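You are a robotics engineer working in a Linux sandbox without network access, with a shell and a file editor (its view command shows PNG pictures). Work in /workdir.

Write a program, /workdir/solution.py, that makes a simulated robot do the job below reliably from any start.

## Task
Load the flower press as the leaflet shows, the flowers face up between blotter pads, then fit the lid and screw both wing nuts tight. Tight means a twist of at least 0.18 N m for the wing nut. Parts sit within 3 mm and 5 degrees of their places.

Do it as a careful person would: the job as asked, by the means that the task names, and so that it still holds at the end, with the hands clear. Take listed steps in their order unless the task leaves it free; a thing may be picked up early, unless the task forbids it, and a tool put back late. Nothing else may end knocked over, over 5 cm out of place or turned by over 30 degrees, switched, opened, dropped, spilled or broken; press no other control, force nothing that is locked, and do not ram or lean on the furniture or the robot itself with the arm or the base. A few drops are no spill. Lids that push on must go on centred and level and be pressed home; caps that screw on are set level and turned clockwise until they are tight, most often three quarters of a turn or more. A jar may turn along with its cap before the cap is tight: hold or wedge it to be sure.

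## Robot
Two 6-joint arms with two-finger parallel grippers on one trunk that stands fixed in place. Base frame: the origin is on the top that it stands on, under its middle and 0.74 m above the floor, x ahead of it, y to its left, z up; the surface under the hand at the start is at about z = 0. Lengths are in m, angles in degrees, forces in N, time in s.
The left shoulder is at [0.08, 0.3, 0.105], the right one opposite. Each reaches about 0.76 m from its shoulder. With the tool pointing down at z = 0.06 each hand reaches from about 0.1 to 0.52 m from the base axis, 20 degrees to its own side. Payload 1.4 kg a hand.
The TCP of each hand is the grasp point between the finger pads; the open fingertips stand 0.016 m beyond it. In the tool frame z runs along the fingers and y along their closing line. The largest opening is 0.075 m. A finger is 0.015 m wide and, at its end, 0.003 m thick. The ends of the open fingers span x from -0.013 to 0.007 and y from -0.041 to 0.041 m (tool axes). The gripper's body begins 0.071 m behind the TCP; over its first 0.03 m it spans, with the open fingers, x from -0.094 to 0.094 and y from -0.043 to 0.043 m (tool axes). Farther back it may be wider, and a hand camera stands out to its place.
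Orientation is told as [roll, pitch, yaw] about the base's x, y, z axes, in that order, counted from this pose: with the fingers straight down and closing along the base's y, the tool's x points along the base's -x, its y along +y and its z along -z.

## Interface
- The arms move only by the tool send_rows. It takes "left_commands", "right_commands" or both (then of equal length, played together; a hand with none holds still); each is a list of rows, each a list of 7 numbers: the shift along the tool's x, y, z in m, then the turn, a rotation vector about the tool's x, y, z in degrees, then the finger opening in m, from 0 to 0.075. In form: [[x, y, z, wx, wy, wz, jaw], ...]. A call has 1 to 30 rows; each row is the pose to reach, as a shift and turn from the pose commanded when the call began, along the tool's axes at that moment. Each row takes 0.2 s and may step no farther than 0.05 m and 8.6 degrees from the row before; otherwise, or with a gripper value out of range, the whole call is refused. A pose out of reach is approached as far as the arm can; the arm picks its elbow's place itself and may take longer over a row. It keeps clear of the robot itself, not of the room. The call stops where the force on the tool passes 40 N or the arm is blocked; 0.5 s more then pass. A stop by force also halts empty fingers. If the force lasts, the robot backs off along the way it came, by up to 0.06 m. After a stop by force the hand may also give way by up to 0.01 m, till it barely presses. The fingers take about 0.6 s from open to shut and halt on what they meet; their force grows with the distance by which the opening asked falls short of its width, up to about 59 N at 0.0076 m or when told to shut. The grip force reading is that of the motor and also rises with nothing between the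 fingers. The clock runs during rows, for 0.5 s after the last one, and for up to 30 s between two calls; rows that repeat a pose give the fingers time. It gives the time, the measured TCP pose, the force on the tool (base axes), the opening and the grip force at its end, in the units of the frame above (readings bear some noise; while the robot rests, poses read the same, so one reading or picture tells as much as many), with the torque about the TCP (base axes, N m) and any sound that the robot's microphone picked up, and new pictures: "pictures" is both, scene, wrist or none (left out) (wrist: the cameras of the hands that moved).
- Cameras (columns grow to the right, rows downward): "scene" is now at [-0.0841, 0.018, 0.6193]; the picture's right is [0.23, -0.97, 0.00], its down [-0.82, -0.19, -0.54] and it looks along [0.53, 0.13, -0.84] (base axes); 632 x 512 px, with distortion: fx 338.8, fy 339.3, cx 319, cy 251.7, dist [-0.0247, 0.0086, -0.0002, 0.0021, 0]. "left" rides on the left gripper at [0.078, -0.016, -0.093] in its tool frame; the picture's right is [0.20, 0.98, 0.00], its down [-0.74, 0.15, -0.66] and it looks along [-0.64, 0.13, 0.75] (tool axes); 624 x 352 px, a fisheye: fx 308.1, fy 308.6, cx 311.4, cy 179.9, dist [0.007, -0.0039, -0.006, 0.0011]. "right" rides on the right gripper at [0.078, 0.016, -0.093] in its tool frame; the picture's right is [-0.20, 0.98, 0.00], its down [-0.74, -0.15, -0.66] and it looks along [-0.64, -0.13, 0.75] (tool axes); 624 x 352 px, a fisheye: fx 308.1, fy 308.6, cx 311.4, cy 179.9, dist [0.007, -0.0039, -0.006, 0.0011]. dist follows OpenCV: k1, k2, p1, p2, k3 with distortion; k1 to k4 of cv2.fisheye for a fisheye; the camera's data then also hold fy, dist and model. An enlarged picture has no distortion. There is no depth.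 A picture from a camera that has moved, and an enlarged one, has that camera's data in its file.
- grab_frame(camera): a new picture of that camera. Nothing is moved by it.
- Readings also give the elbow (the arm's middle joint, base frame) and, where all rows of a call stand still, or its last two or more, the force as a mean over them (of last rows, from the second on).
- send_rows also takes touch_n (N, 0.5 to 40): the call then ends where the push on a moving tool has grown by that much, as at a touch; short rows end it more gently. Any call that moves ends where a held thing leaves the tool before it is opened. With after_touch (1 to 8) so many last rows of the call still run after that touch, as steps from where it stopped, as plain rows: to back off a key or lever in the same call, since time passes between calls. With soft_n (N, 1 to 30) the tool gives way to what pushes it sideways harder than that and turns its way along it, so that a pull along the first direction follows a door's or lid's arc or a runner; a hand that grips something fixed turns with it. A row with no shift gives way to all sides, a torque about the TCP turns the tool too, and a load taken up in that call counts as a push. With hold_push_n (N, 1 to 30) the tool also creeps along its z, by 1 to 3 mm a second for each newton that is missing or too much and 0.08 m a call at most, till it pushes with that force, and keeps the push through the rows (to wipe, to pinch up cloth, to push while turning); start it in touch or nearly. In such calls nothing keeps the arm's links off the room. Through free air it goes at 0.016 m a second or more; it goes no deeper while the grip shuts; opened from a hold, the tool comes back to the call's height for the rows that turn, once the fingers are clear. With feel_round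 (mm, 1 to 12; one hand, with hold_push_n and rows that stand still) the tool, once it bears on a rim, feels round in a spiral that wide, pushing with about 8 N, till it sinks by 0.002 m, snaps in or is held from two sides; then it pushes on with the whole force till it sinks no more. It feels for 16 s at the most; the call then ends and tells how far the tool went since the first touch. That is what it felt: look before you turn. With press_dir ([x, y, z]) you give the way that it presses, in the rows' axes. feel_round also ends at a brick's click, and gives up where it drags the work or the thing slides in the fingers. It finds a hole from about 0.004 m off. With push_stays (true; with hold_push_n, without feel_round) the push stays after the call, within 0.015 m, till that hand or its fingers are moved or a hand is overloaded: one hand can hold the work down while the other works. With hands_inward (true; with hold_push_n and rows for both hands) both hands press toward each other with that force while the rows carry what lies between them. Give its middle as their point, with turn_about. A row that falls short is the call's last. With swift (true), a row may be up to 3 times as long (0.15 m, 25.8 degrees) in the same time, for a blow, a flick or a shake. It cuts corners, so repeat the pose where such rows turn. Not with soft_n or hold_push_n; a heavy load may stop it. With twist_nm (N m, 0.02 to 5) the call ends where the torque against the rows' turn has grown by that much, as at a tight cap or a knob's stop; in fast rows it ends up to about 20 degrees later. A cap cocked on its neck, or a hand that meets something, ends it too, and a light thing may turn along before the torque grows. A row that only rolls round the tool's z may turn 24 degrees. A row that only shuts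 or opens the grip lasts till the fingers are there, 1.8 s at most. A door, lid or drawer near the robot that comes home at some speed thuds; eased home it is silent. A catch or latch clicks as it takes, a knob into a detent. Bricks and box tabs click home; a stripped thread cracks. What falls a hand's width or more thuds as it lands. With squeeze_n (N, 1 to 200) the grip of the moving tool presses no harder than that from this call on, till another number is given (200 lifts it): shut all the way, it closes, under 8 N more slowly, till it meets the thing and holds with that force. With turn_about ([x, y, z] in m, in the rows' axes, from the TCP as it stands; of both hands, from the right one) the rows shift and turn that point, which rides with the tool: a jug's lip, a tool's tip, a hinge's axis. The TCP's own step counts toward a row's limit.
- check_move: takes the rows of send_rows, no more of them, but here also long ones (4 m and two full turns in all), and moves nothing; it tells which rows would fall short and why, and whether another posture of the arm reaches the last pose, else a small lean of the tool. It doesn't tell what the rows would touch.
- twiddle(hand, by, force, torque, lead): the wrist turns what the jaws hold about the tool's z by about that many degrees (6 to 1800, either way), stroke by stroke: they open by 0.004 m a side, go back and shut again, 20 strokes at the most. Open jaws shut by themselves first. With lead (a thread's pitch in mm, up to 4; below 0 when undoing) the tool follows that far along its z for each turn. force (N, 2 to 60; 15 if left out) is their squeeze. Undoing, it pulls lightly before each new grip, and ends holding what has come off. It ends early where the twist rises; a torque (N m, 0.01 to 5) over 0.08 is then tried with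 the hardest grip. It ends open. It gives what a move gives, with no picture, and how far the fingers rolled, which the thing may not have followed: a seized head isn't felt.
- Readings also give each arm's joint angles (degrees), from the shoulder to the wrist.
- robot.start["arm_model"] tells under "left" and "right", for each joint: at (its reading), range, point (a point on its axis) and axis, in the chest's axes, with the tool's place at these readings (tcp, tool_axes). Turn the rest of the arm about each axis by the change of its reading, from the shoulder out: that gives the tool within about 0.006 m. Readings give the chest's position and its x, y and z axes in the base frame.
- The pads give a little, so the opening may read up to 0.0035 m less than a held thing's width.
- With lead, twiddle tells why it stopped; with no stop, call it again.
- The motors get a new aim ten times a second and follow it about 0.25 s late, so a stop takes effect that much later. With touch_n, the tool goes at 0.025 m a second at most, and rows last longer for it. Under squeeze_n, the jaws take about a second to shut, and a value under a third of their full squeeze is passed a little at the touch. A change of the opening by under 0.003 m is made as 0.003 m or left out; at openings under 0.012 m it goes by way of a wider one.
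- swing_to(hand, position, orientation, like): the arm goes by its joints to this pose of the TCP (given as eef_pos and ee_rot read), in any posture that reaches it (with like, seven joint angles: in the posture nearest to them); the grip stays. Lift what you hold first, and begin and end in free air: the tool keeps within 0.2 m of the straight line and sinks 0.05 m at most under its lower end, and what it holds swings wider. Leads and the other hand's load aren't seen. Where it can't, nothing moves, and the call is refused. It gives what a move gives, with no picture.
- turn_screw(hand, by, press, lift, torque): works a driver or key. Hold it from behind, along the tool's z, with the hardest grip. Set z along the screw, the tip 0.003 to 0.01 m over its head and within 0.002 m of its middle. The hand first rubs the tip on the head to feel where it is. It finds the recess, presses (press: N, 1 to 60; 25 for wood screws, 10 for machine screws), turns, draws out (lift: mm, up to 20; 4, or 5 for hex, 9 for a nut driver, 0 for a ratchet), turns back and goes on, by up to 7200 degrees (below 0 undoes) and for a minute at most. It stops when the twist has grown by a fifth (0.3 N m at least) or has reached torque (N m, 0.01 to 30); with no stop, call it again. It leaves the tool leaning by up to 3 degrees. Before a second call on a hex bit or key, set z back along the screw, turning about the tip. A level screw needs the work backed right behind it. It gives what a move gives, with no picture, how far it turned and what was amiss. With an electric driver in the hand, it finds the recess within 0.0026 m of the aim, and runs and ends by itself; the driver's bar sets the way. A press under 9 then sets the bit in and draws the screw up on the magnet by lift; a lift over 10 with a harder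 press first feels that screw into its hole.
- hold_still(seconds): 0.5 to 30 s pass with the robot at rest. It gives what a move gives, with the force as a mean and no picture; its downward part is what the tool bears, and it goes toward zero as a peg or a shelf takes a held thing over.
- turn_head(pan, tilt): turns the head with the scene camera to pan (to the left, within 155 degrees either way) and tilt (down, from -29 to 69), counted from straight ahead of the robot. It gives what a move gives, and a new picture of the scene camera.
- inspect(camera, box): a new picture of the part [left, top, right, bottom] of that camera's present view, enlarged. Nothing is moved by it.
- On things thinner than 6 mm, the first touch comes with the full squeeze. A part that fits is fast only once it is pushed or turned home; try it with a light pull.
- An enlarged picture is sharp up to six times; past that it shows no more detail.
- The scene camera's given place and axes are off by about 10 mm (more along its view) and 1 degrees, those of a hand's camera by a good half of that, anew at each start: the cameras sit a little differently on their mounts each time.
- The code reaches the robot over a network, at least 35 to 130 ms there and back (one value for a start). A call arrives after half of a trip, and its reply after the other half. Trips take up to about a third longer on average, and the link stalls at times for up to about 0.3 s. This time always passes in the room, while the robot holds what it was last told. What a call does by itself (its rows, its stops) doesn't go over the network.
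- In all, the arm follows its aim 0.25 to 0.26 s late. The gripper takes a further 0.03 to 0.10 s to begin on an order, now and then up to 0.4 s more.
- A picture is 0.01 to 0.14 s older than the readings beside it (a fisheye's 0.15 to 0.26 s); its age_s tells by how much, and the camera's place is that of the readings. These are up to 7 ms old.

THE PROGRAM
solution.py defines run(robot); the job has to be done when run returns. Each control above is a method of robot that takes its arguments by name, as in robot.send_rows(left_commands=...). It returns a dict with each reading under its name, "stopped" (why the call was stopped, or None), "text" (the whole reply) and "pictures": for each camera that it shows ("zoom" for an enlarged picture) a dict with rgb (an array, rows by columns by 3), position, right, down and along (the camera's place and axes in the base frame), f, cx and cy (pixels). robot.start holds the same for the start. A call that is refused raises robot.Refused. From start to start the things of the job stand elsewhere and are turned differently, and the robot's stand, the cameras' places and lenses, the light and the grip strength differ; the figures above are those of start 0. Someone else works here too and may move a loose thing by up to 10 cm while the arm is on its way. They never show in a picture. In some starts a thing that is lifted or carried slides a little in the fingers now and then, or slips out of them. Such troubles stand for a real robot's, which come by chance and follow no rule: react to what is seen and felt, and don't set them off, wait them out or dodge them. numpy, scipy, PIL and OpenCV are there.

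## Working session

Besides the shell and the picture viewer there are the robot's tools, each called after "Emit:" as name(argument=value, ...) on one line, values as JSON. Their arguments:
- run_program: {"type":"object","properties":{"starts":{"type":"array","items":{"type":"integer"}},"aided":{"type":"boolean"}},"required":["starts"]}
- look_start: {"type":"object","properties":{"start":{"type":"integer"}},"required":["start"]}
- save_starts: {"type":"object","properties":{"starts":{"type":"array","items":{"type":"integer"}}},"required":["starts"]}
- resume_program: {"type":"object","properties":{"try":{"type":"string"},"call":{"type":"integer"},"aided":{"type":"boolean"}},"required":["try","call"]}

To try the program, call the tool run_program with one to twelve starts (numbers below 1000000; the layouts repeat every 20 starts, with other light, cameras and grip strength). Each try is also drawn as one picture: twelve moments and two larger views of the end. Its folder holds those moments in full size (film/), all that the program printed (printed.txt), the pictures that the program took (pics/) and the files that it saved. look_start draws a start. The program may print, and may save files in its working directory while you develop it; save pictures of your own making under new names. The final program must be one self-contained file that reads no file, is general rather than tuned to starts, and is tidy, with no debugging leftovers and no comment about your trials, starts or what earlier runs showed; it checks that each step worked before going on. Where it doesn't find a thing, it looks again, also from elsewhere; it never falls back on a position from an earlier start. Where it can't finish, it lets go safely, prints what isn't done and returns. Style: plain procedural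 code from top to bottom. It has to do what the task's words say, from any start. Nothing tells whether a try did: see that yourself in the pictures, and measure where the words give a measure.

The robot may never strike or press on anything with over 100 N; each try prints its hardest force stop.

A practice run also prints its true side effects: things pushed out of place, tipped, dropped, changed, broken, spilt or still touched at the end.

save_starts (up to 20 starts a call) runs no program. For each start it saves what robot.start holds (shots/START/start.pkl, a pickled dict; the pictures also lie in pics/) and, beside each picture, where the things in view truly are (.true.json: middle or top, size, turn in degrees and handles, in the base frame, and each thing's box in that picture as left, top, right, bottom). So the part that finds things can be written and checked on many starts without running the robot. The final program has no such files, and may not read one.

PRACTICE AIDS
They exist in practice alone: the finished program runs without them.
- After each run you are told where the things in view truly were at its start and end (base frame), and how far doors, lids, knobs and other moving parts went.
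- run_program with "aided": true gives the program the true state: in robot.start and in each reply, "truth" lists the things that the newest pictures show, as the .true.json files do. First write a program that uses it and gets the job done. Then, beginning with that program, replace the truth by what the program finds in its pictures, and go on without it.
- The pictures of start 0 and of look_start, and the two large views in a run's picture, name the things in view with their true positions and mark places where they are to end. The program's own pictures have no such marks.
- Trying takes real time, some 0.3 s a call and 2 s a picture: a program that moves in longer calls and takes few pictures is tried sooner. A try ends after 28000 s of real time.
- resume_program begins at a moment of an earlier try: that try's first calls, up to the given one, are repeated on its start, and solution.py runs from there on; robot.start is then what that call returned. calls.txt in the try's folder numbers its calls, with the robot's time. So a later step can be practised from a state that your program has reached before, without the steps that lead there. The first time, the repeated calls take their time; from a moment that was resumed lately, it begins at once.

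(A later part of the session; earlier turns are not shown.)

```bash
cd /workdir && cat src/60_slabs.py src/70_flowers.py
```

```text
# ---------------------------------------------------------------- the press, its pads and its lid

NEAR = (0.004, 0.004, 0.001, 0.3 * DEG, 0.3 * DEG, 2 * DEG)
ON_TOP = (0.003, 0.003, 0.003, 2 * DEG, 2 * DEG, 2 * DEG)
HELD = (0.006, 0.006, 0.004, 6 * DEG, 6 * DEG, 4 * DEG)


def set_press(T):
    """Notes the base's pose, with its x the way the left hand faces when it works there."""
    way = azimuth(job.left, T[:2, 3]) - 20 * DEG
    job.press = level(*T[:2, 3], RESTING_TOP["base"], way + wrap(heading(T) - way, np.pi))


def stack_top():
    return RESTING_TOP["base"] + job.stack


def find_press():
    """Looks for a press that has been moved, by the slab on its top."""
    for look in lookouts():
        loose = [T for poses in job.slabs.values() for T in poses]
        for fit in find_slabs(look, job.top_kind, 2, loose, stack_top(), 0.45):
            if abs(fit.T[2, 3] - stack_top()) < 0.012:
                set_press(fit.T)
                park(job.right)
                return
    raise Trouble("the press was not found")


def look_at_press():
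    """Finds the base anew with the left hand's camera, and gives the view."""
    arm = job.left
    park(job.right)
    for _ in attempts(3, "the press could not be made out"):
        goal = hand_over(apply(job.press, (-0.073, -0.02, 0)), job.travel_z - TIP, heading(job.press) + 11 * DEG)
        travel(arm, leaned(arm, goal, 30 * DEG) if reach(arm, goal) is None else goal, exact=True, jaw=arm.jaw and OPEN)
        view = hand_view(arm, apply(job.press, box_corners(0.115, 0.05, -0.015, 0.075)))
        keep("press", view, T=job.press, stack=job.stack)
        rim = Bag(**vars(view))
        if job.stack:
            hide(rim, apply(job.press, box_corners(0.1, 0.028, 0, job.stack + FLOWER_H)), 4)
        for side in job.nuts_on:
            hide(rim, apply(job.press, box_corners(0.017, 0.017, job.stack, job.stack + 0.028) + (side * BOLT_X, 0, 0)))
        for spread, searches in ((NEAR, SEARCH), (3 * np.array(NEAR), WIDE_SEARCH)):
            fit = fit_slab(rim, "base", job.press, spread, searches, bolts_from=job.stack)
            dbg("press %.2f" % fit.share, fit.count, mm(gap(fit.T, job.press)))
            if fit.share > 0.7 and fit.count > 30:
                set_press(fit.T)
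                return view
        find_press()


def next_slab(kind):
    """The pose of the loose pad or lid that is to go on next."""
    if not job.slabs[kind]:
        for look in lookouts():
            job.slabs[kind] = [fit.T for fit in find_slabs(look, kind, 1, [job.press])]
            if job.slabs[kind]:
                break
        else:
            raise Trouble("the %s was not found" % kind)
        park(job.right)
    job.slabs[kind].sort(key=lambda T: -T[0, 3])
    return job.slabs[kind].pop(0)


def over_press(kind, hold, underside):
    """The tool's pose that holds the slab level and true to the bolts, with its underside at a height."""
    T = level(*job.press[:2, 3], underside + SLAB[kind][2], heading(job.press))
    return T @ level(0, 0, 0, 0 if hold[0, 0] < 0 else np.pi) @ inverse(hold)


def slab_grip(kind, T):
    """The pose in which the left hand best takes a resting slab across its width."""
    arm, points, options = job.left, obstacles(), []
    floor = BOARD_TOP if T[2, 3] - SLAB[kind][2] > 0.004 else 0.0
    slope = np.arcsin(T[2, 0]) * (tilt(T) > 2 * DEG)
    for yaw, sense in ((heading(T), 1), (heading(T) + np.pi, -1)):
        for shift in np.arange(-0.04, 0.041, 0.01):
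            for lean in np.array([0, 7, 14, 21]) * DEG:
                place = apply(T, (shift, 0, 0))
                tip_z = max(place[2] - (0.0075 if kind == "pad" else 0.0095), floor + 0.0015)
                grip = hand_over(place, tip_z, yaw, lean + sense * slope)
                hover, down = (over_press(kind, inverse(grip) @ T, z) for z in (BOLT_TOP + 0.018, stack_top()))
                cost = (20 * abs(shift) + 3 * lean + 0.1 * abs(wrap(yaw - heading(job.press)))
                        + crowding(arm, grip, OPEN, points) + crowding(arm, down, OPEN, bolt_points())
                        + 10 * (reach(arm, hover) is None))
                options.append(Bag(T=grip, cost=cost))
    grip = first_in_reach(arm, options, 4 * DEG)
    if grip is None:
        raise Mishap("the %s lies out of reach" % kind)
    dbg("grip cost %.1f" % grip.cost, mm(apply(inverse(T), grip.T[:3, 3])), "tilt %.0f yaw %.0f" % (tilt(grip.T) / DEG, facing(grip.T) / DEG))
    return grip.T


def holds_slab(kind):
    return job.left.jaw == 0 and abs(job.left.width - 2 * SLAB[kind][1] + 0.001) < 0.004


def take_slab(kind, T):
    """Picks up a pad or the lid; gives its pose in the hand and the pose in which it was taken."""
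    arm, grip = job.left, slab_grip(kind, T)
    for looks in range(3):
        travel(arm, above(arm, grip, 0.035), exact=True, jaw=OPEN)
        view = hand_view(arm, apply(T, box_corners(0.11, 0.04, -0.005, 0.005)))
        fit = fit_slab(view, kind, T, LOOSE, WIDE_SEARCH)
        keep("take_" + kind, view, T0=T, T=fit.T)
        dbg("take", kind, "%.2f" % fit.share, fit.count, mm(gap(fit.T, T)))
        if fit.share < 0.65:
            raise Mishap("the %s is no longer where it was" % kind)
        T, grip = fit.T, slab_grip(kind, fit.T)
        if np.linalg.norm(gap(grip, tool(arm))[3:]) < 20 * DEG:
            break
    approach(arm, grip, 0.0012, 0.016, span=0.04)
    set_jaw(arm, 0.0, squeeze_n=25)
    dbg("width", arm.width, arm.reply["left_grasp_force"])
    if not holds_slab(kind):
        raise Mishap("the %s was not gripped" % kind)
    return inverse(tool(arm)) @ T, tool(arm)


def slab_in_hand(kind, hold):
    """Looks how the held slab sits in the hand now."""
    arm, tip = job.left, pose(p=(0, 0, TIP - 0.004))
    if not holds_slab(kind):
        raise Mishap("the %s slipped out" % kind)
    view, fits = hand_view(arm, apply(tool(arm) @ hold, box_corners(0.115, 0.035, -0.015, 0.015))), []
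    for shift, pitch in ((0, 0), (0, 9), (0, -9), (0.012, 0), (-0.012, 0), (0, 18), (0, -18)):
        slid = nudged(tip, np.array([shift, 0, 0, 0, pitch * DEG, 0])) @ inverse(tip)
        fits.append(fit_slab(view, kind, tool(arm) @ slid @ hold, HELD, WIDE_SEARCH))
        if fits[-1].share > 0.8:
            break
    fit = max(fits, key=lambda fit: fit.share)
    keep("held_" + kind, view, T0=tool(arm) @ hold, T=fit.T)
    dbg("held", kind, "%.2f" % fit.share, fit.count, len(fits), mm(gap(fit.T, tool(arm) @ hold)))
    if fit.share < 0.6:
        raise Mishap("the %s has slid in the hand" % kind)
    return inverse(tool(arm)) @ fit.T


def swing_over(goal, **options):
    """Carries a held slab to a pose above the bolts; a wide turn is made well clear of the leaflet."""
    arm = job.left
    here, via = tool(arm), np.r_[arm.points[0][:2] + (0.25, 0.02), TRAVEL_Z + 0.004]
    way = way_up(arm, here, via[2])
    if abs(wrap(facing(here) - facing(goal))) > 45 * DEG:
        way += [T for T in (pose(here[:3, :3], via), pose(goal[:3, :3], via)) if reach(arm, T) is not None]
    move(arm, way + way_up(arm, goal, TRAVEL_Z)[::-1] + [goal], 0.025, **options)


def fit_over_bolts(kind, hold):
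    """Carries the held slab to the press, threads it on both bolts and sets it down."""
    arm = job.left
    swing_over(above(arm, over_press(kind, hold, BOLT_TOP + 0.003), 0.011), exact=True)
    for attempt in range(6):
        hold = slab_in_hand(kind, hold)
        aside = 0.0012 * (attempt > 1) * np.array([np.cos(attempt * np.pi / 2), np.sin(attempt * np.pi / 2), 0, 0, 0, 0])
        approach(arm, nudged(over_press(kind, hold, BOLT_TOP + 0.003), aside), 0.0005, 0.009, hold[:3, 3], BOLT_X)
        move(arm, [raised(tool(arm), -0.012)], 0.003)
        dbg("first", mm(gap(over_press(kind, hold, BOLT_TOP - 0.009) @ hold, tool(arm) @ hold)))
        hold = slab_in_hand(kind, hold)
        if apply(tool(arm) @ hold, [(x, 0, -SLAB[kind][2]) for x in (-BOLT_X, BOLT_X)])[:, 2].max() < BOLT_TOP - 0.004:
            break
        dbg("MISSED")
        keep("scene_miss", scene_view(apply(job.press, box_corners(0.125, 0.06, -0.02, 0.08))), T=tool(arm) @ hold, press=job.press)
        move(arm, [raised(tool(arm), 0.015), above(arm, over_press(kind, hold, BOLT_TOP + 0.003), 0.011)], 0.005, exact=True)
    else:
        raise Mishap("the %s would not go over the bolts" % kind)
    bed = job.top + (0.002 if job.stack == 0 else 0.0008 + FLOWER_H * bool(job.layer))
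    move(arm, [raised(tool(arm), over_press(kind, hold, bed)[2, 3] - tool(arm)[2, 3])], 0.005)
    dbg("down", mm(gap(over_press(kind, hold, bed) @ hold, tool(arm) @ hold)))
    set_jaw(arm, 0.07)
    move(arm, [raised(tool(arm), 0.015)], 0.005)


def put_back(kind, grip):
    """Takes a slab that is still in the hand back to where it was picked up."""
    try:
        if holds_slab(kind):
            swing_over(raised(grip, 0.02))
            move(job.left, [raised(grip, 0.003)], 0.005)
    except Mishap:
        pass


def slab_is_on(kind):
    """Looks whether a new slab lies true on the stack, and notes it if so."""
    below = job.stack
    job.stack += SLAB[kind][2] + FLOWER_H * bool(job.layer)
    view = look_at_press()
    fit = fit_slab(view, kind, raised(job.press, job.stack), ON_TOP, holes=False)
    off = gap(fit.T, raised(job.press, job.stack))
    dbg("on top", kind, "%.2f" % fit.share, fit.count, mm(off))
    if fit.share < 0.7 or np.abs(off[:2]).max() > 0.003 or abs(off[2]) > 0.004 or tilt(fit.T) > 3 * DEG:
        job.stack = below
        return False
    job.top, job.top_kind, job.layer = fit.T[2, 3], kind, []
    return True


def add_slab(kind):
    """Puts a pad or the lid on the stack."""
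    colour = job.layer and job.layer[0].kind
    for attempt in attempts(6, "the %s could not be fitted" % kind):
        grip = None
        try:
            if attempt and colour:
                add_flowers(colour)
            elif attempt or job.stack == 0:
                look_at_press()
            hold, grip = take_slab(kind, next_slab(kind))
            fit_over_bolts(kind, hold)
        except Mishap as mishap:
            dbg("MISHAP", mishap)
            keep("scene_mishap", scene_view(box_corners(0.2, 0.3, 0, 0.02) + (0.33, 0.2, 0)))
            if grip is not None:
                put_back(kind, grip)
            back_off(job.left)
        if grip is not None and slab_is_on(kind):
            return


# ---------------------------------------------------------------- flowers

LYING = (0.006, 0.006, 0.005, 20 * DEG, 20 * DEG, 1e-3)
LEVEL = (0.004, 0.004, 0.0002, 0.5 * DEG, 0.5 * DEG, 1e-3)
LAID = (0.004, 0.004, 0.0003, 10 * DEG, 10 * DEG, 1e-3)
PINCHED = (0.004, 0.004, 0.001, 8 * DEG, 8 * DEG, 1e-3)
FLOWER_MIDDLE = np.array([0, 0, FLOWER_H / 2])
FLOWER_SQUEEZE = 2
LEANS = np.arange(0, 31, 5) * DEG
SCOOP_LEAN, FLIP_LEAN, SCOOP_AHEAD = 40 * DEG, -65 * DEG, (-0.0012, 0, 0.001)


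def is_scooping(T):
    return tilt(T) > (LEANS[-1] + SCOOP_LEAN) / 2


def hide_bolts(view, above_z):
    for x in (-BOLT_X, BOLT_X):
        hide(view, apply(job.press, box_corners(0.0035, 0.0035, above_z - RESTING_TOP["base"],
                                                BOLT_TOP - RESTING_TOP["base"]) + (x, 0, 0)))


def flower_view(arm, T):
    view = hand_view(arm, box_corners(0.04, 0.04, -0.008, 0.015) + T[:3, 3])
    hide_bolts(view, T[2, 3] + FLOWER_H)
    return view


def see_flower(arm, colour, T, spread):
    """Fits a loose flower near this pose in a close picture from a hand."""
    view = flower_view(arm, T)
    near = spots(view, colour, T[:3, 3], (0.022, 0.022), T[2, 3] + 0.005, 0.017, 0.3)
    fit = fit_flower(view, colour, pose(T[:3, :3], np.r_[near[0].p[:2], T[2, 3]]), spread) if near else None
    keep("flower", view, T0=T, T=fit and fit.T, colour=colour)
    if fit:
        dbg("see", colour, "%.2f %.2f" % (fit.cover, fit.snug), fit.face_down, fit.anchored, mm(gap(fit.T, T)[:3]), mm(fit.T[:3, 3]), "tilt %.0f" % (tilt(fit.T) / DEG))
    if fit is None or fit.cover < 0.8 or fit.snug < (0.4 if fit.anchored else 0.6):
        raise Mishap("the flower is no longer where it was")
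    z = min((0, BOARD_TOP, RESTING_TOP["lid"], RESTING_TOP["pad"], job.top), key=lambda z: abs(z - fit.T[2, 3]))
    if tilt(fit.T) < 8 * DEG and abs(z - fit.T[2, 3]) < 0.0035 and not is_scooping(tool(arm)):
        fit.T = fit_flower(view, colour, pose(p=np.r_[fit.T[:2, 3], z]), LEVEL).T
    return fit


def flower_in_hand(arm, colour, hold):
    """Looks how the held flower, which the fingers squash a little, sits in the hand now."""
    if arm.width < 0.02:
        raise Mishap("the flower slipped out")
    T, across = tool(arm) @ hold, hold[1, :3]
    view = flower_view(arm, T)
    fit = fit_flower(view, colour, T, PINCHED, np.eye(3) - np.outer(across, across) * (1 - arm.width / FLOWER_R / 2))
    keep("heldflower", view, T0=T, T=fit.T, colour=colour, hold=hold, width=arm.width)
    dbg("in hand %.2f %.2f" % (fit.cover, fit.snug), fit.face_down, fit.anchored, mm(gap(fit.T, T)))
    return inverse(tool(arm)) @ fit.T if fit.cover > 0.75 and fit.snug > (0.3 if fit.anchored else 0.6) else hold


def flower_grip(arm, flower, T, face_down=False):
    """The way in which a hand takes a flower: a tilted one across its slope, one face down with a far lean."""
    tilted, middle, now = tilt(T) > 8 * DEG, apply(T, FLOWER_MIDDLE), facing(tool(arm))
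    tip_z = max(BOARD_TOP + 0.0005, middle[2] - 0.003) if tilted else T[2, 3] + 0.002
    close, failures = apart(tool(arm)[:3, 3], middle) < 0.04, failures_at(middle, arm.name)

    def dislike(yaw):
        slope = abs(T[:3, 2] @ (-np.sin(yaw), np.cos(yaw), 0)) * tilted
        return (12 * slope + 0.5 * close * abs(wrap(yaw - now)) + 0.6 * failures
                + 0.2 * min(failures, 1) * np.cos(2 * yaw + 2 * failures))

    if face_down and not tilted:
        scoop = easiest_grip(arm, middle, tip_z - 0.0007, FLOWER_JAW, [SCOOP_LEAN], flower, dislike)
        if scoop is not None and scoop.cost < 5:
            scoop.T = scoop.T @ pose(p=SCOOP_AHEAD)
            return scoop
    return easiest_grip(arm, middle, tip_z, FLOWER_JAW, LEANS, flower, dislike)


def look_at_flower(arm, flower):
    """Takes the hand over a flower; gives the flower's fit and the pose in which to take it."""
    fit = Bag(T=pose(p=flower.p - FLOWER_MIDDLE), face_down=False)
    for looks in range(4):
        grip = flower_grip(arm, flower, fit.T, fit.face_down)
        if grip is None:
            raise Mishap("the flower lies out of reach")
        if looks == 3 or looks and np.linalg.norm(gap(grip.T, tool(arm))[3:]) < 12 * DEG:
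            return fit, grip.T
        travel(arm, above(arm, grip.T, 0.03), None if apart(tool(arm)[:3, 3], flower.p) > 0.04 else 0,
               exact=True, jaw=FLOWER_JAW)
        fit = see_flower(arm, flower.kind, fit.T, LAID if flower.p[2] > job.top else LYING)
        flower.p = apply(fit.T, FLOWER_MIDDLE)


def pinch_flower(arm, T):
    """Shuts the fingers lightly on a flower; gives its pose in the hand."""
    width = set_jaw(arm, 0.0, squeeze_n=FLOWER_SQUEEZE)
    dbg("width", width, arm.reply[arm.name + "_grasp_force"])
    if not 0.026 < width < 0.042:
        raise Mishap("the flower was not gripped")
    hold = inverse(tool(arm)) @ T
    hold[1, 3] -= apply(hold, FLOWER_MIDDLE)[1]
    return hold


def flower_goal(hold, place, R):
    """The tool's pose, with these axes, in which the held flower hangs just over a place."""
    rim = apply(hold, np.vstack([ring(0.017, 0), ring(0.017, FLOWER_H)]))
    lowest = (np.vstack([rim, box_corners(0.005, 0.02, 0, TIP)]) @ R.T)[:, 2].min()
    return pose(R, np.r_[place[:2] - (R @ apply(hold, FLOWER_MIDDLE))[:2], place[2] + 0.0012 - lowest])


def set_flower_down(arm, colour, hold, place, R, tolerance):
    """Carries the held flower to a place, with the hand's axes R, and lets it go there."""
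    carry(arm, above(arm, flower_goal(hold, place, R), 0.018))
    hold = flower_in_hand(arm, colour, hold)
    approach(arm, flower_goal(hold, place, R), tolerance)
    set_jaw(arm, FLOWER_JAW - 0.004)
    move(arm, [raised(tool(arm), 0.02)], 0.008)


def pass_flower(arm, colour, hold):
    """Lays the held flower flat on the board where the left hand can take it straight."""
    place, lean = free_place(), lean_of(tool(arm))
    grip = easiest_grip(arm, place, BOARD_TOP + 0.002, FLOWER_JAW, [lean])
    if grip is None:
        raise Mishap("there is no way to put the flower down")
    dbg("pass to", place, "lean %.0f" % (lean / DEG))
    set_flower_down(arm, colour, hold, place, grip.T[:3, :3], 0.002)
    job.things.append(Bag(kind=colour, p=place + FLOWER_MIDDLE, score=1.0))


def fetch_flower(flower, place):
    """Brings a flower to its place on the pad, or first to where the left hand can take it straight.

    Tells whether the pad is to be looked at again.
    """
    grips = [flower_grip(arm, flower, pose(p=flower.p - FLOWER_MIDDLE)) for arm in job.arms]
    grips = grips[:1] if flower.p[2] > job.top and grips[0] else grips
    arm = min(filter(None, grips), key=lambda grip: grip.cost, default=Bag(arm=job.left)).arm
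    dbg("flower", flower.kind, flower.p, "%.2f" % flower.score, arm.name, [g and round(float(g.cost), 1) for g in grips], len(job.things))
    try:
        park(job.right if arm is job.left else job.left)
        fit, grip = look_at_flower(arm, flower)
        approach(arm, grip, 0.0009 if is_scooping(grip) else 0.0014, 0.014)
        hold = pinch_flower(arm, fit.T)
        job.things = [thing for thing in job.things if thing is not flower]
        if arm is job.left and tilt(hold) < 6 * DEG and tilt(grip) < 3 * DEG and not fit.face_down:
            set_flower_down(arm, flower.kind, hold, place, hand_axes(heading(job.press)), 0.0007)
            return True
        if is_scooping(grip):
            tip_over(arm, FLIP_LEAN, FLOWER_R)
            park(arm)
        else:
            pass_flower(arm, flower.kind, hold)
        return flower.p[2] > job.top
    except Mishap as mishap:
        dbg("MISHAP", mishap)
        job.failures.append((flower.p, arm.name))
        job.things = [thing for thing in job.things if thing is not flower]
        put_aside(arm)
        return arm is job.left


def look_at_layer(colour):
    """Looks at the top pad; gives the places that are still empty and the flowers that lie amiss."""
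    view, top = look_at_press(), raised(job.press, job.stack)
    near = [spot.p for spot in spots(view, colour, top[:3, 3], (0.12, 0.12), top[2, 3] + 0.005, 0.017, 0.45)
            if np.all(np.abs(apply(inverse(top), spot.p)[:2]) < SLAB["pad"][:2])]
    bare = Bag(**vars(view))
    for p in near:
        hide(bare, flower_cloud() * 1.1 + p - FLOWER_MIDDLE)
    pad = fit_slab(bare, "pad", top, ON_TOP, holes=False)
    dbg("pad %.2f" % pad.share, pad.count, mm(gap(pad.T, top)))
    if pad.share > 0.6:
        top = nudged(top, gap(pad.T, top) * (0.5, 0.5, 1, 0, 0, 0.5))
    places = [apply(top, (k * SPOT_PITCH, 0, 0)) for k in (-1, 1, 0)]
    job.top, job.layer, strays = top[2, 3], [], []
    hide_bolts(view, job.top + FLOWER_H)
    for p in near:
        fit = fit_flower(view, colour, pose(p=np.r_[p[:2], job.top]), LAID)
        flower = Bag(kind=colour, p=apply(fit.T, FLOWER_MIDDLE), score=1.0)
        off = min(apart(flower.p, place) for place in places)
        dbg("  laid %.2f %.2f" % (fit.cover, fit.snug), fit.face_down, fit.anchored, mm(apply(inverse(top), flower.p)[:2]), "tilt %.0f" % (tilt(fit.T) / DEG))
        (job.layer if off < 0.0018 and tilt(fit.T) < 10 * DEG and not fit.face_down else strays).append(flower)
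    job.wanted[colour] = 3 - len(job.layer)
    return [place for place in places if all(apart(flower.p, place) > 0.01 for flower in job.layer)], strays


def add_flowers(colour):
    """Lays three flowers of a colour on the top pad, and sets right any that lie amiss."""
    changed = True
    for _ in attempts(24, "the %s flowers could not all be laid" % colour):
        try:
            if changed:
                empty, strays = look_at_layer(colour)
            if not empty:
                return
            if strays:
                job.things += strays
                fetch_flower(strays[0], min(empty, key=lambda place: apart(place, strays[0].p)))
                job.things = [thing for thing in job.things if all(thing is not stray for stray in strays)]
            else:
                changed = fetch_flower(find_thing(colour), empty[0])
        except Mishap as mishap:
            dbg("MISHAP outer", mishap)
            for arm in job.arms:
                back_off(arm)
```

```bash
cd /workdir && cat src/80_nuts.py src/90_run.py; cat tmp/sol_all.py; cat devrun.py; cat build.sh
```

```text
# ---------------------------------------------------------------- wing nuts

PITCH, BOLT_END_R, CHAMFER, CLEARANCE = 0.001, 0.002, 0.0018, 0.00045
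NUT_LEAN = 12 * DEG
NUT_TILTS = np.array([0, 90, 121]) * DEG
NUT_LOOSE = (0.006, 0.006, 0.003, 5 * DEG, 5 * DEG, 15 * DEG)
STANDING = (0.006, 0.006, 0.0003, 1 * DEG, 1 * DEG, 15 * DEG)
NUT_HELD = (0.002, 0.002, 0.001, 4 * DEG, 4 * DEG, 4 * DEG)
THREADED = (0.004, 0.004, 0.0005, 1 * DEG, 1 * DEG, 15 * DEG)
STIFFNESS = 80.0
BEARERS = np.array([False, True, True, False, False, False])
# The wrist's reading at the twist asked for, its own friction included.
TIGHT = 0.18 + 0.12


def nut_view(arm, place):
    return hand_view(arm, box_corners(0.03, 0.03, -0.015, 0.022) + place)


def see_nut(view, T, spread, **options):
    fit = fit_nut(view, T, spread, **options)
    keep("nut", view, T0=T, T=fit.T)
    dbg("nut %.2f %.2f" % (fit.cover, fit.snug), mm(gap(fit.T, T)), mm(fit.T[:3, 3]), "yaw %.0f" % (heading(fit.T) / DEG))
    if fit.cover < 0.8 or fit.snug < 0.6:
        raise Mishap("the nut is not where it was")
    return fit.T


def see_loose_nut(arm, place):
    """Fits a nut that stands, or lies on its side, near a place."""
    view, floors = nut_view(arm, place), (BOARD_TOP, 0.0)
    near = spots(view, "brass", place, (0.025, 0.025), place[2] + 0.007, 0.009, 0.2)
    T = see_nut(view, pose(p=np.r_[near[0].p[:2], place[2]] if near else place), NUT_LOOSE, floors=floors, tilts=NUT_TILTS)
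    z = min(floors, key=lambda z: abs(z - T[2, 3]))
    if T[2, 2] > np.cos(5 * DEG) and abs(z - T[2, 3]) < 0.004:
        T = see_nut(view, level(*T[:2, 3], z, heading(T)), STANDING)
    return T


def is_lying(T):
    return T[2, 2] < 0.7


def nut_grip(arm, nut, T):
    """The way in which a hand takes a nut: best by its hub; a lying one by its wing tips, with a far lean."""
    if is_lying(T):
        place, back = apply(T, 0.0145 * UP), np.arctan2(-T[1, 2], -T[0, 2])
        tip_z = apply(T, np.vstack(nut_parts()))[:, 2].min() + 0.0008
        ways = [(back, SCOOP_LEAN, 0), (back + np.pi, -0.85 * SCOOP_LEAN, 0.5)]
    else:
        place, tip_z = T[:3, 3], T[2, 3] + 0.0015
        ways = [(heading(T) + quarter * 90 * DEG, lean, 2 * (quarter % 2) + 3 * abs(lean - NUT_LEAN))
                for quarter in range(4) for lean in np.arange(0, 25, 4) * DEG]
    points, options = obstacles(nut), []
    for yaw, lean, cost in ways:
        grip = hand_over(place, tip_z, yaw, lean)
        cost += 0.1 * abs(wrap(yaw - azimuth(arm, place))) + 2 * (arm is job.right) + 0.6 * failures_at(place, arm.name)
        options.append(Bag(T=grip, arm=arm, cost=cost + crowding(arm, grip, NUT_JAW, points)))
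    return first_in_reach(arm, options, 4 * DEG)


def take_nut(nut):
    """Picks up a nut; gives the hand that holds it and its pose in that hand."""
    T, arm = level(*nut.p[:2], BOARD_TOP, azimuth(job.left, nut.p)), None
    for looks in range(5):
        grip = min(filter(None, (nut_grip(hand, nut, T) for hand in job.arms)), key=lambda grip: grip.cost, default=None)
        if grip is None:
            raise Mishap("the nut lies out of reach")
        if grip.arm is arm and (looks == 4 or np.linalg.norm(gap(grip.T, tool(arm))[3:]) < 12 * DEG):
            break
        arm = grip.arm
        park(job.right if arm is job.left else job.left)
        travel(arm, above(arm, grip.T, 0.03), None if apart(tool(arm)[:3, 3], nut.p) > 0.05 else 0.08,
               exact=True, jaw=NUT_JAW)
        T = see_loose_nut(arm, np.r_[T[:2, 3], BOARD_TOP])
    dbg("grip", arm.name, "cost %.1f lean %.0f" % (grip.cost, tilt(grip.T) / DEG))
    approach(arm, grip.T, 0.0008, 0.014)
    grip_nut(arm)
    job.things = [thing for thing in job.things if thing is not nut]
    return arm, nut_in_hand(arm, T)


def grip_nut(arm):
    width = set_jaw(arm, 0.0, squeeze_n=200)
    dbg("width", width)
    if min(abs(width - 2 * HUB_R + 0.001), abs(width - 0.0322)) > 0.0025:
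        raise Mishap("the nut was not gripped")


def nut_in_hand(arm, T):
    """The pose in the hand of a nut that the fingers have centred."""
    hold = inverse(tool(arm)) @ T
    hold[1, 3] = 0
    return hold


def turned(T, place, angle):
    """The pose turned about the upright through a place."""
    R = spin(angle * UP)
    return pose(R @ T[:3, :3], place + R @ (T[:3, 3] - place))


def arc(T, place, angle, drift=np.zeros(3), step=7 * DEG):
    """Poses that turn the tool about the upright through a place, which drifts meanwhile."""
    count = int(abs(angle) / step) + 1
    return [nudged(turned(T, place, share * angle), np.r_[share * drift, 0, 0, 0])
            for share in np.arange(1, count + 1) / count]


def bolt_tip(side):
    return apply(job.press, (side * BOLT_X, 0, BOLT_TOP - RESTING_TOP["base"]))


def see_bolt(view, tip):
    """Where the tip of a bolt truly is, by its steel against the lid; None if it does not show."""
    away = unit((tip - view.T[:3, 3]) * [1, 1, 0])
    end = oval((0, 0, 0), BOLT_END_R, BOLT_END_R, 30, RED_ENDS, True)
    edges = [straight(-0.007 * UP, -0.002 * UP, side * np.cross(away, UP), RED_ENDS, 0.0005, -BOLT_R) for side in (-1, 1)]
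    fit = fit_shape(view, pose(p=tip), np.vstack(edges + [end[unit(end[:, :3]) @ away > 0.6]]),
                    (0.003, 0.003, 1e-5, 1e-3, 1e-3, 1e-3), WIDE_SEARCH)
    dbg("bolt %.2f" % fit.share, fit.count, mm(fit.T[:3, 3] - tip))
    return fit.T[:3, 3] if fit.share > 0.6 and fit.count > 17 else None


def sinking(offset):
    """How far a nut that is off the middle of a bolt sinks before it rests on the chamfer."""
    return CHAMFER * np.clip(1 - (offset - CLEARANCE) / (BOLT_R - BOLT_END_R), 0, 1)


def set_nut_on(side, hold):
    """Lowers the held nut on to a bolt till it finds the thread; gives its pose in the hand.

    The depth at which a try ends tells how far off it was, and so where to aim next.
    """
    arm, tip = job.left, bolt_tip(side)

    def over(place, turn):
        T = pose(p=place + 0.0012 * UP) @ inverse(hold)
        return turned(T, place, azimuth(arm, tip) + turn - facing(T))

    turn = next((turn for turn in np.arange(90, 0, -10) * DEG
                 if reach(arm, raised(over(tip, turn), 0.014), 4 * DEG) is not None), 0)
    travel(arm, above(arm, over(tip, turn), 0.013), step=0.025, exact=True)
    shifts = ground_grid((0, 0), 0.0025, 0.0025, 0, 0.0001)
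    belief, low = np.exp(-0.5 * (shifts ** 2).sum(-1) / 0.0006 ** 2), None
    for _ in range(12):
        view = nut_view(arm, (tool(arm) @ hold)[:3, 3])
        hold, seen = inverse(tool(arm)) @ see_nut(view, tool(arm) @ hold, NUT_HELD), see_bolt(view, tip)
        if seen is None and low is None:
            raise Mishap("the bolt is not where it was")
        if seen is None:
            # The bolt has come up with the nut, which had caught the thread after all.
            move(arm, [low], 0.003)
            return hold
        tip = seen
        aim = tip + shifts.reshape(-1, 3)[cv2.GaussianBlur(belief, (0, 0), 3).argmax()]
        approach(arm, over(aim, turn), 0.0004, 0.009, hold[:3, 3], 0.005)
        move(arm, [raised(tool(arm), -0.007)], 0.002)
        low = tool(arm)
        dbg("sunk", mm((low @ hold)[:3, 3] - tip), "aim", mm(aim - tip), arm.reply["left_contact_force"])
        fit = fit_nut(nut_view(arm, tip), low @ hold, NUT_HELD)
        hold = inverse(low) @ fit.T if fit.cover > 0.8 else hold
        off = (low @ hold)[:3, 3] - tip
        dbg("   seen %.2f" % fit.cover, mm(off))
        if off[2] < -CHAMFER - 0.0004 and arm.width > 0.008:
            return hold
        offset = np.linalg.norm((shifts - off)[..., :2], axis=-1)
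        belief *= 0.05 + np.exp(-0.5 * ((off[2] + sinking(offset)) / 0.0006) ** 2)
        belief *= 0.1 + ramp(offset, 0.0002, 0.0007)
        move(arm, [raised(low, 0.008), above(arm, over(tip, turn), 0.013)], 0.004, exact=True)
    raise Mishap("the nut would not go on to its bolt")


def start_nut(side):
    """Fetches a nut and starts it on a bolt, or first stands it where the left hand can take its hub."""
    nut = find_thing("nut")
    try:
        arm, hold = take_nut(nut)
        if is_lying(tool(arm) @ hold):
            tip_over(arm, -1.3 * SCOOP_LEAN * np.sign(lean_of(tool(arm))), 0.016)
        elif arm is job.right or arm.width > 0.02:
            twist, way = heading(tool(arm) @ hold) - facing(tool(arm)), azimuth(job.left, free_place())
            put_aside(arm, lambda yaw: abs(wrap(yaw + twist - way, np.pi)))
        else:
            hold = set_nut_on(side, hold)
            T = tool(arm) @ hold
            job.nuts_on[side] = Bag(T=T, home=T[:3, 3], z=T[2, 3], tight=False, missed=0)
            return hold
    except Mishap as mishap:
        dbg("MISHAP", mishap)
        job.failures += [(nut.p, arm.name) for arm in job.arms if not arm.parked]
        job.things = [thing for thing in job.things if thing is not nut]
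        for arm in job.arms:
            if not arm.parked:
                put_aside(arm)
    return None


def bearing_down(arm, force):
    """By how much shoulder and elbow must be commanded on for the hand to press down with a force."""
    T, places, axes = chain(arm, posture(arm))
    torque = -force * BEARERS * jacobian(T[:3, 3], places, axes)[2]
    return torque / STIFFNESS + lag_along(arm, np.sign(torque))


def turn_nut(nut, hold):
    """Turns the held nut clockwise as far as the arm can, or till it is tight, and lets it go.

    Near the lid the hand bears down, so that the press does not turn along.
    """
    arm, close = job.left, nut.z < job.top + 0.0012
    T, place = tool(arm), (tool(arm) @ hold)[:3, 3]
    angle = max(wrap(facing(T) - azimuth(arm, place)) + 90 * DEG, 25 * DEG)
    while angle > 0 and reach(arm, turned(T, place, -angle), 3 * DEG) is None:
        angle -= 3 * DEG
    drift = np.r_[(nut.home - place)[:2], -0.0005 - PITCH * angle / (2 * np.pi)]
    path = [posture_for(arm, goal) for goal in arc(T, place, -angle, drift, (5 if close else 7) * DEG)]
    commands, motor, _ = commands_for(arm, path)
    if close:
        down = arm.motor + bearing_down(arm, 7)
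        commands = [np.where(BEARERS, down + q - posture(arm), command) for q, command in zip(path, commands)]
        play(arm, [down] * 2)
    free = send(arm, commands + [commands[-1]] * 2 + [motor + lag_along(arm, 0)], twist_nm=0.09)
    dbg("turned", free, "%.0f" % (angle / DEG), "z %.1f" % (nut.z * 1000), arm.width, arm.reply["left_contact_force"], arm.reply["left_wrist_torque"], mm(apply(tool(arm), (0, 0, TIP))))
    if not free:
        arm.command = read_pose(arm.reply, arm.name)
        nut.tight = close and wind_up(hold)
    nut.z -= PITCH * ((facing(T) - facing(tool(arm)) + 0.5) % (2 * np.pi) - 0.5) / (2 * np.pi)
    nut.T = level(*(tool(arm) @ hold)[:2, 3], nut.z, heading(tool(arm) @ hold))
    set_jaw(arm, WING_JAW)
    get_in_step(arm)


def wind_up(hold):
    """Bears down and winds the wrist up against the held nut in small steps; tells whether it got tight."""
    arm = job.left
    T, place, q0 = tool(arm), (tool(arm) @ hold)[:3, 3], posture(arm)
    down, lead, twists = arm.motor + bearing_down(arm, 8), 3.5 * DEG, [0.0, 0.0]
    play(arm, [down] * 3)
    while len(twists) < 16 and twists[-1] < TIGHT + 0.14 and min(twists[-2:]) < TIGHT + 0.03:
        q = reach(arm, turned(T, place, wrap(facing(tool(arm)) - facing(T)) - lead), 1.5 * DEG)
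        if q is None:
            break
        play(arm, [down + q - q0] * 4)
        dbg("   push %.1f" % (lead / DEG), "yaw %.1f" % (facing(tool(arm)) / DEG), arm.width, arm.reply["left_contact_force"], arm.reply["left_wrist_torque"], mm(apply(tool(arm), (0, 0, TIP))))
        twists.append(arm.reply["left_wrist_torque"][2])
        lead = min(lead + 0.5 * DEG, 5.5 * DEG)
    play(arm, [arm.motor + lag_along(arm, 0)] * 2)
    return twists[-1] >= TIGHT + 0.14 or min(twists[-2:]) >= TIGHT + 0.03


def grip_on_bolt(nut):
    """Turns the open hand back round a nut and grips its hub; gives the nut's pose in the hand."""
    arm, tips = job.left, pose(p=(0, 0, TIP))
    for looks in range(5):
        place, tip_z = nut.T[:3, 3], max(nut.z, job.top) + 0.003
        way = azimuth(arm, place)
        turn = wrap(heading(nut.T) - way - 18 * DEG, np.pi) + 18 * DEG
        if reach(arm, hand_over(place, tip_z, way + turn, NUT_LEAN), 3.5 * DEG) is None:
            turn -= np.pi * np.sign(turn)
        grip = hand_over(place, tip_z, way + turn, NUT_LEAN)
        miss = np.abs(gap(grip @ tips, tool(arm) @ tips))
        dbg("   miss", mm(miss), "turn %.0f" % (turn / DEG))
        if looks and np.all(miss < np.array([0.002, 0.002, 0.0013, 0.05, 0.05, 0.15]) * (0.8 + 0.2 * looks)):
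            break
        back = wrap(facing(tool(arm)) - way) - turn
        move(arm, arc(raised(grip, 0.003), place, back)[::-1] + [grip], exact=True, jaw=WING_JAW)
        nut.T = see_nut(nut_view(arm, place), level(*place[:2], nut.z, heading(nut.T)), THREADED, floors=[nut.z])
    grip_nut(arm)
    return nut_in_hand(arm, nut.T)


def go_to_nut(side):
    """Brings the open hand down round a nut that sits on its bolt."""
    arm, nut, tip = job.left, job.nuts_on[side], bolt_tip(side)
    travel(arm, hand_over(tip, nut.z + 0.022, azimuth(arm, tip), NUT_LEAN), exact=True, jaw=WING_JAW)
    try:
        nut.T = see_nut(nut_view(arm, tip), level(*tip[:2], nut.z, 0), THREADED, floors=[nut.z])
    except Mishap:
        nut.missed += 1
        if nut.missed > 1:
            del job.nuts_on[side]
        raise
    nut.home, nut.missed = nut.T[:3, 3], 0
    move(arm, [hand_over(nut.home, nut.z + 0.007, azimuth(arm, tip), NUT_LEAN)], 0.008)


def leave_nut(place):
    """Lifts the open hand off a nut, facing outward, as it reaches highest so."""
    arm = job.left
    T = raised(tool(arm), 0.005)
    way = arc(T, place, wrap(azimuth(arm, place) - facing(T)))
    move(arm, way + way_up(arm, way[-1], job.travel_z))


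def screw_down(side, z):
    """Works the nut of one bolt down to a height, or till it is tight; fetches it first if need be."""
    for attempt in attempts(10, "a wing nut could not be screwed down"):
        try:
            if attempt:
                look_at_press()
            if side in job.nuts_on:
                go_to_nut(side)
            else:
                job.wanted["nut"] = 2 - len(job.nuts_on)
                hold = start_nut(side)
                if hold is None:
                    continue
                turn_nut(job.nuts_on[side], hold)
            nut = job.nuts_on[side]
            nut.tight = False
            for _ in attempts(30, "a wing nut is stuck on its bolt"):
                if nut.tight or nut.z < z:
                    return leave_nut(nut.T[:3, 3])
                turn_nut(nut, grip_on_bolt(nut))
        except Mishap as mishap:
            dbg("MISHAP", mishap)
            if job.left.jaw == 0:
                set_jaw(job.left, WING_JAW)
            back_off(job.left)


def lid_slope():
    """Looks at the press; gives by how much the lid stands higher at one bolt than at the other."""
    view = look_at_press()
    top = raised(job.press, job.stack)
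    for side in (-1, 1):
        hide(view, apply(top, np.vstack([ring(0.017, 0.02, 12), ring(0.012, 0, 12)]) + (side * BOLT_X, 0, 0)))
    fit = fit_slab(view, "lid", top, ON_TOP, WIDE_SEARCH, holes=False)
    dbg("lid %.2f" % fit.share, mm(gap(fit.T, top)), "slope %.2f" % (2000 * BOLT_X * fit.T[2, 0]))
    return 2 * BOLT_X * fit.T[2, 0] * (fit.share > 0.6)


def add_nuts():
    """Screws both nuts down by turns, so that the lid stays level on the flowers, till both are tight."""
    job.travel_z, nuts, slopes = 0.14, job.nuts_on, []
    for side in (1, -1):
        slopes.append(lid_slope())
        screw_down(side, job.top + 0.0005)
    for _ in attempts(24, "a wing nut turns on without getting tight"):
        slopes.append(lid_slope())
        rise = slopes[-1] - np.median(slopes[:3])
        side = max((end for end in nuts if not nuts[end].tight), key=lambda end: end * rise + 0.0008 * (end != side))
        dbg("ROUND", side, "rise %.2f" % (rise * 1000))
        screw_down(side, nuts[side].z - 0.0003)
        if all(nut.tight for nut in nuts.values()):
            break
    # Tightening one nut may ease the other.
    for side in (-side, side):
        dbg("AGAIN", side)
        look_at_press()
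        screw_down(side, nuts[side].z - 0.002)
        if not nuts[side].tight:
            raise Trouble("a wing nut turns on without getting tight")


# ---------------------------------------------------------------- the job

def take_stock():
    """Notes where the kit lies, once the arms are calibrated."""
    job.stack, job.top, job.top_kind = 0.0, RESTING_TOP["base"], "base"
    job.layer, job.things, job.nuts_on, job.failures = [], [], {}, []
    job.wanted = {**{colour: 3 for colour in LAYERS}, "nut": 2}
    base, lid = (next(mark.T for mark in job.marks if mark.kind == kind) for kind in ("base", "lid"))
    set_press(base)
    job.slabs = {"lid": [lid], "pad": [fit.T for fit in find_slabs(scene_view, "pad", 4, [base, lid])]}
    places = np.array([T[:2, 3] for T in [base, lid, *job.slabs["pad"]]])
    job.back = places[:, 0].max() + 0.047, places[:, 1].min() - 0.25
    survey(scene_view)
    map_board()


def get_ready(robot):
    set_up(robot)
    first_survey()
    calibrate()
    take_stock()


def check_press():
    """Makes sure that the lid lies level on the full stack, with a nut down on each end."""
    view = look_at_press()
    for side, nut in job.nuts_on.items():
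        fit = fit_nut(view, level(*bolt_tip(side)[:2], nut.z, 0), THREADED, floors=[nut.z])
        dbg("end nut %.2f %.2f" % (fit.cover, fit.snug), mm(fit.T[:3, 3] - bolt_tip(side)))
        hide(view, apply(fit.T, np.vstack(nut_parts())))
    fit = fit_slab(view, "lid", raised(job.press, job.stack), ON_TOP, holes=False)
    dbg("end lid %.2f" % fit.share, mm(gap(fit.T, raised(job.press, job.stack))))
    if fit.share < 0.6 or tilt(fit.T) > 4 * DEG:
        raise Trouble("the lid does not lie level")


def withdraw():
    """Lets go of everything and takes both hands clear."""
    for arm in getattr(job, "arms", ()):
        try:
            if not arm.parked:
                back_off(arm)
                park(arm)
        except (Mishap, job.robot.Refused):
            print("The %s hand could not be taken all the way aside." % arm.name)


def run(robot):
    steps = [("finding the kit", get_ready, robot)]
    for colour in LAYERS:
        steps += [("the pad under the %s flowers" % colour, add_slab, "pad"),
                  ("the %s flowers" % colour, add_flowers, colour)]
    steps += [("the top pad", add_slab, "pad"), ("the lid", add_slab, "lid"), ("the wing nuts", add_nuts),
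              ("the last check", check_press)]
    for index, (_, step, *arguments) in enumerate(steps):
        try:
            step(*arguments)
        except (Trouble, Mishap, robot.Refused) as trouble:
            print("Stopped: %s. Not done: %s." % (trouble, ", ".join(name for name, *_ in steps[index:])))
            break
    else:
        print("The press is loaded and both wing nuts are tight.")
    withdraw()
import sys; sys.path.insert(0,'/workdir')
from devrun import *
def things(tr): return tr['things'] if isinstance(tr,dict) else tr
def report(tag,r):
    tr=things(r.get('truth') or [])
    base=[t for t in tr if t['name']=='press base']
    if not base: return dbg('TRUE',tag,'no base',len(tr))
    B=level(*base[0]['centre'][:2],0,base[0]['yaw']*DEG); out=[]
    if B[:2,0]@job.press[:2,0]<0: B=B@level(0,0,0,np.pi)
    for t in sorted(tr,key=lambda t:(round(t['centre'][2]*200),apply(inverse(B),t['centre'])[0])):
        p=(apply(inverse(B),t['centre'])*1000).round().astype(int); n=t['name'].split()
        if 'head' in n: out.append('%s%d,%d%s'%(n[0][:2],p[0],p[1],'' if not t['tilt'] else 't%d'%t['tilt']))
        elif 'nut' in n: out.append('NUT%d z%d %d'%(np.sign(p[0]),p[2],(t['yaw']-base[0]['yaw'])%360))
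        elif 'lid' in n or 'pad' in n: out.append('[%d,%d z%d]'%tuple(p))
    dbg('TRUE',tag,'t%.0f'%r['time'] if 'time' in r else '','base',base[0]['centre'][:2],base[0]['yaw'],' '.join(out))
def side_pose():
    arm=job.right
    for back in (0,0.015,0.03):
        p=np.array([0.16+back,-0.09,0.09]); yaw=np.arctan2(*(job.press[:2,3]-p[:2])[::-1])
        T=pose(hand_axes(yaw,30*DEG),p)
        if reach(arm,T) is not None and reach(arm,raised(T,0.04)) is not None:
            travel(arm,T,step=0.04); arm.parked=True; job.side=True; return
def side_look(tag):
    pts=apply(job.press,box_corners(0.115,0.045,-0.015,0.085))
    try:
        v=hand_view(job.right,pts); keep('side',v,T=job.press); report(tag,job.robot.last)
    except Exception as e: dbg('side failed',e)
def main(R):
    job.side=False
    spy('take_stock',lambda r:(dbg('misfit',job.misfit.round(1)),checkpoint('cal')))
    spy('add_slab',lambda r,kind:checkpoint('%s%d'%(kind,round(job.stack*1000))))
    _af=core.add_flowers
    def af(colour):
        _af(colour); checkpoint('%s_%d'%(colour,R.n))
    core.add_flowers=af
    _sd=core.screw_down
    def sd(side,z):
        dbg('SCREW',side,'%.1f'%(z*1000)); _sd(side,z); checkpoint('nut_%d'%R.n)
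        if len(job.nuts_on)==2:
            if not job.side: side_pose()
            side_look('after %d z %.1f %s'%(side,job.nuts_on[side].z*1000,job.nuts_on[side].tight))
    core.screw_down=sd
    core.run(R)
    if not job.side: side_pose()
    side_look('end')
    for k in range(2):
        R.hold_still(seconds=20); side_look('wait')
def run(robot): guarded(robot,main)
"""dev wrapper: records calls, allows checkpoints."""
import sys; sys.path.insert(0,'/workdir')
from dv import *
import os, traceback
class Rec:
    def __init__(s,robot):
        s.r=robot; s.start=robot.start; s.Refused=robot.Refused; s.n=0; s.log=[]; s.last=robot.start; s.truth=robot.start.get('truth')
    def __getattr__(s,name):
        f=getattr(s.r,name)
        def g(**kw):
            r=f(**kw); s.n+=1; s.last=r
            if r.get('truth'): s.truth=r['truth']
            s.log.append((s.n,name,kw,{k:v for k,v in r.items() if k not in('pictures','text')}))
            odd=[k for k in r if not any(k.startswith(p) for p in('left_','right_','chest','head','time','text','stopped','pictures','truth')) and 'joints allow' not in k and 'stops so far' not in k]
            if r.get('stopped') or (odd and name!='inspect' and name!='grab_frame'): dbg('!! call',s.n,name,r.get('stopped'),[(k,r[k]) for k in odd])
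            return r
        return g
F=[None]; T0=time.time()
def dbg(*a):
    if F[0] is None: F[0]=open('dbg.txt','a')
    print('[%d %ds]'%(getattr(getattr(job,'robot',None),'n',0),time.time()-T0),*a,file=F[0],flush=True)
core.dbg=dbg
def state(): return {k:v for k,v in vars(job).items() if k!='robot'}
def checkpoint(name):
    pickle.dump((job.robot.n,state()),open('ck_%s.pkl'%name,'wb')); dbg('CHECKPOINT',name)
def restore(robot,path):
    n,st=pickle.load(open(path,'rb')); vars(job).update(st); job.robot=robot; robot.n=n
    for a in job.arms: a.primed=getattr(a,'primed',False)
NV=[0]
def keep(tag,view,**kw):
    os.makedirs('views',exist_ok=True); NV[0]+=1
    d={k:v for k,v in vars(view).items() if k in('lens','T')}; d['rgb']=(view.rgb-4).astype(np.uint8); d['clear']=view.clear>0.5
    d['tint']=(float(np.log(view.rgb[0,0,0]/view.rgb[0,0,1])-view.red[0,0]),float(np.log(view.rgb[0,0,1]/view.rgb[0,0,2])-view.yellow[0,0]))
    pickle.dump((d,kw),open('views/%04d_%03d_%s.pkl'%(job.robot.n,NV[0],tag),'wb'))
def getview(f):
    d,kw=pickle.load(open(f,'rb')); v=make_view(dict(d['lens'],rgb=d['rgb']),d['T'],d['tint']); v.clear=d['clear'].astype(np.float32); return v,kw
def guarded(robot,fn):
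    R=Rec(robot)
    try: fn(R)
    except Exception: dbg(traceback.format_exc()); print(traceback.format_exc()[-300:])
    pickle.dump(R.log,open('log.pkl','wb')); pickle.dump(LAGS,open('lags.pkl','wb')); dbg('end cpu',time.process_time())
def spy(name,fn):
    f=getattr(core,name)
    def g(*a,**k):
        r=f(*a,**k); fn(r,*a,**k); return r
    setattr(core,name,g)
core.keep=keep
def mm(g): return (np.asarray(g)*np.r_[[1000]*3,[1/DEG]*3][:len(g)]).round(2)
core.mm=mm
LAGS=[]
_ll=core.learn_lag
def ll(arm,motor,direction,rate):
    LAGS.append((arm.name,rate,arm.motor.copy(),np.array(direction,float),lag_along(arm,direction)+motor-arm.motor,motor-arm.motor)); _ll(arm,motor,direction,rate)
core.learn_lag=ll
#!/bin/bash
cd /workdir && cat src/*.py | python3 -c "import sys; print(sys.stdin.read().rstrip())" > core.py && python3 -c "import core"
```

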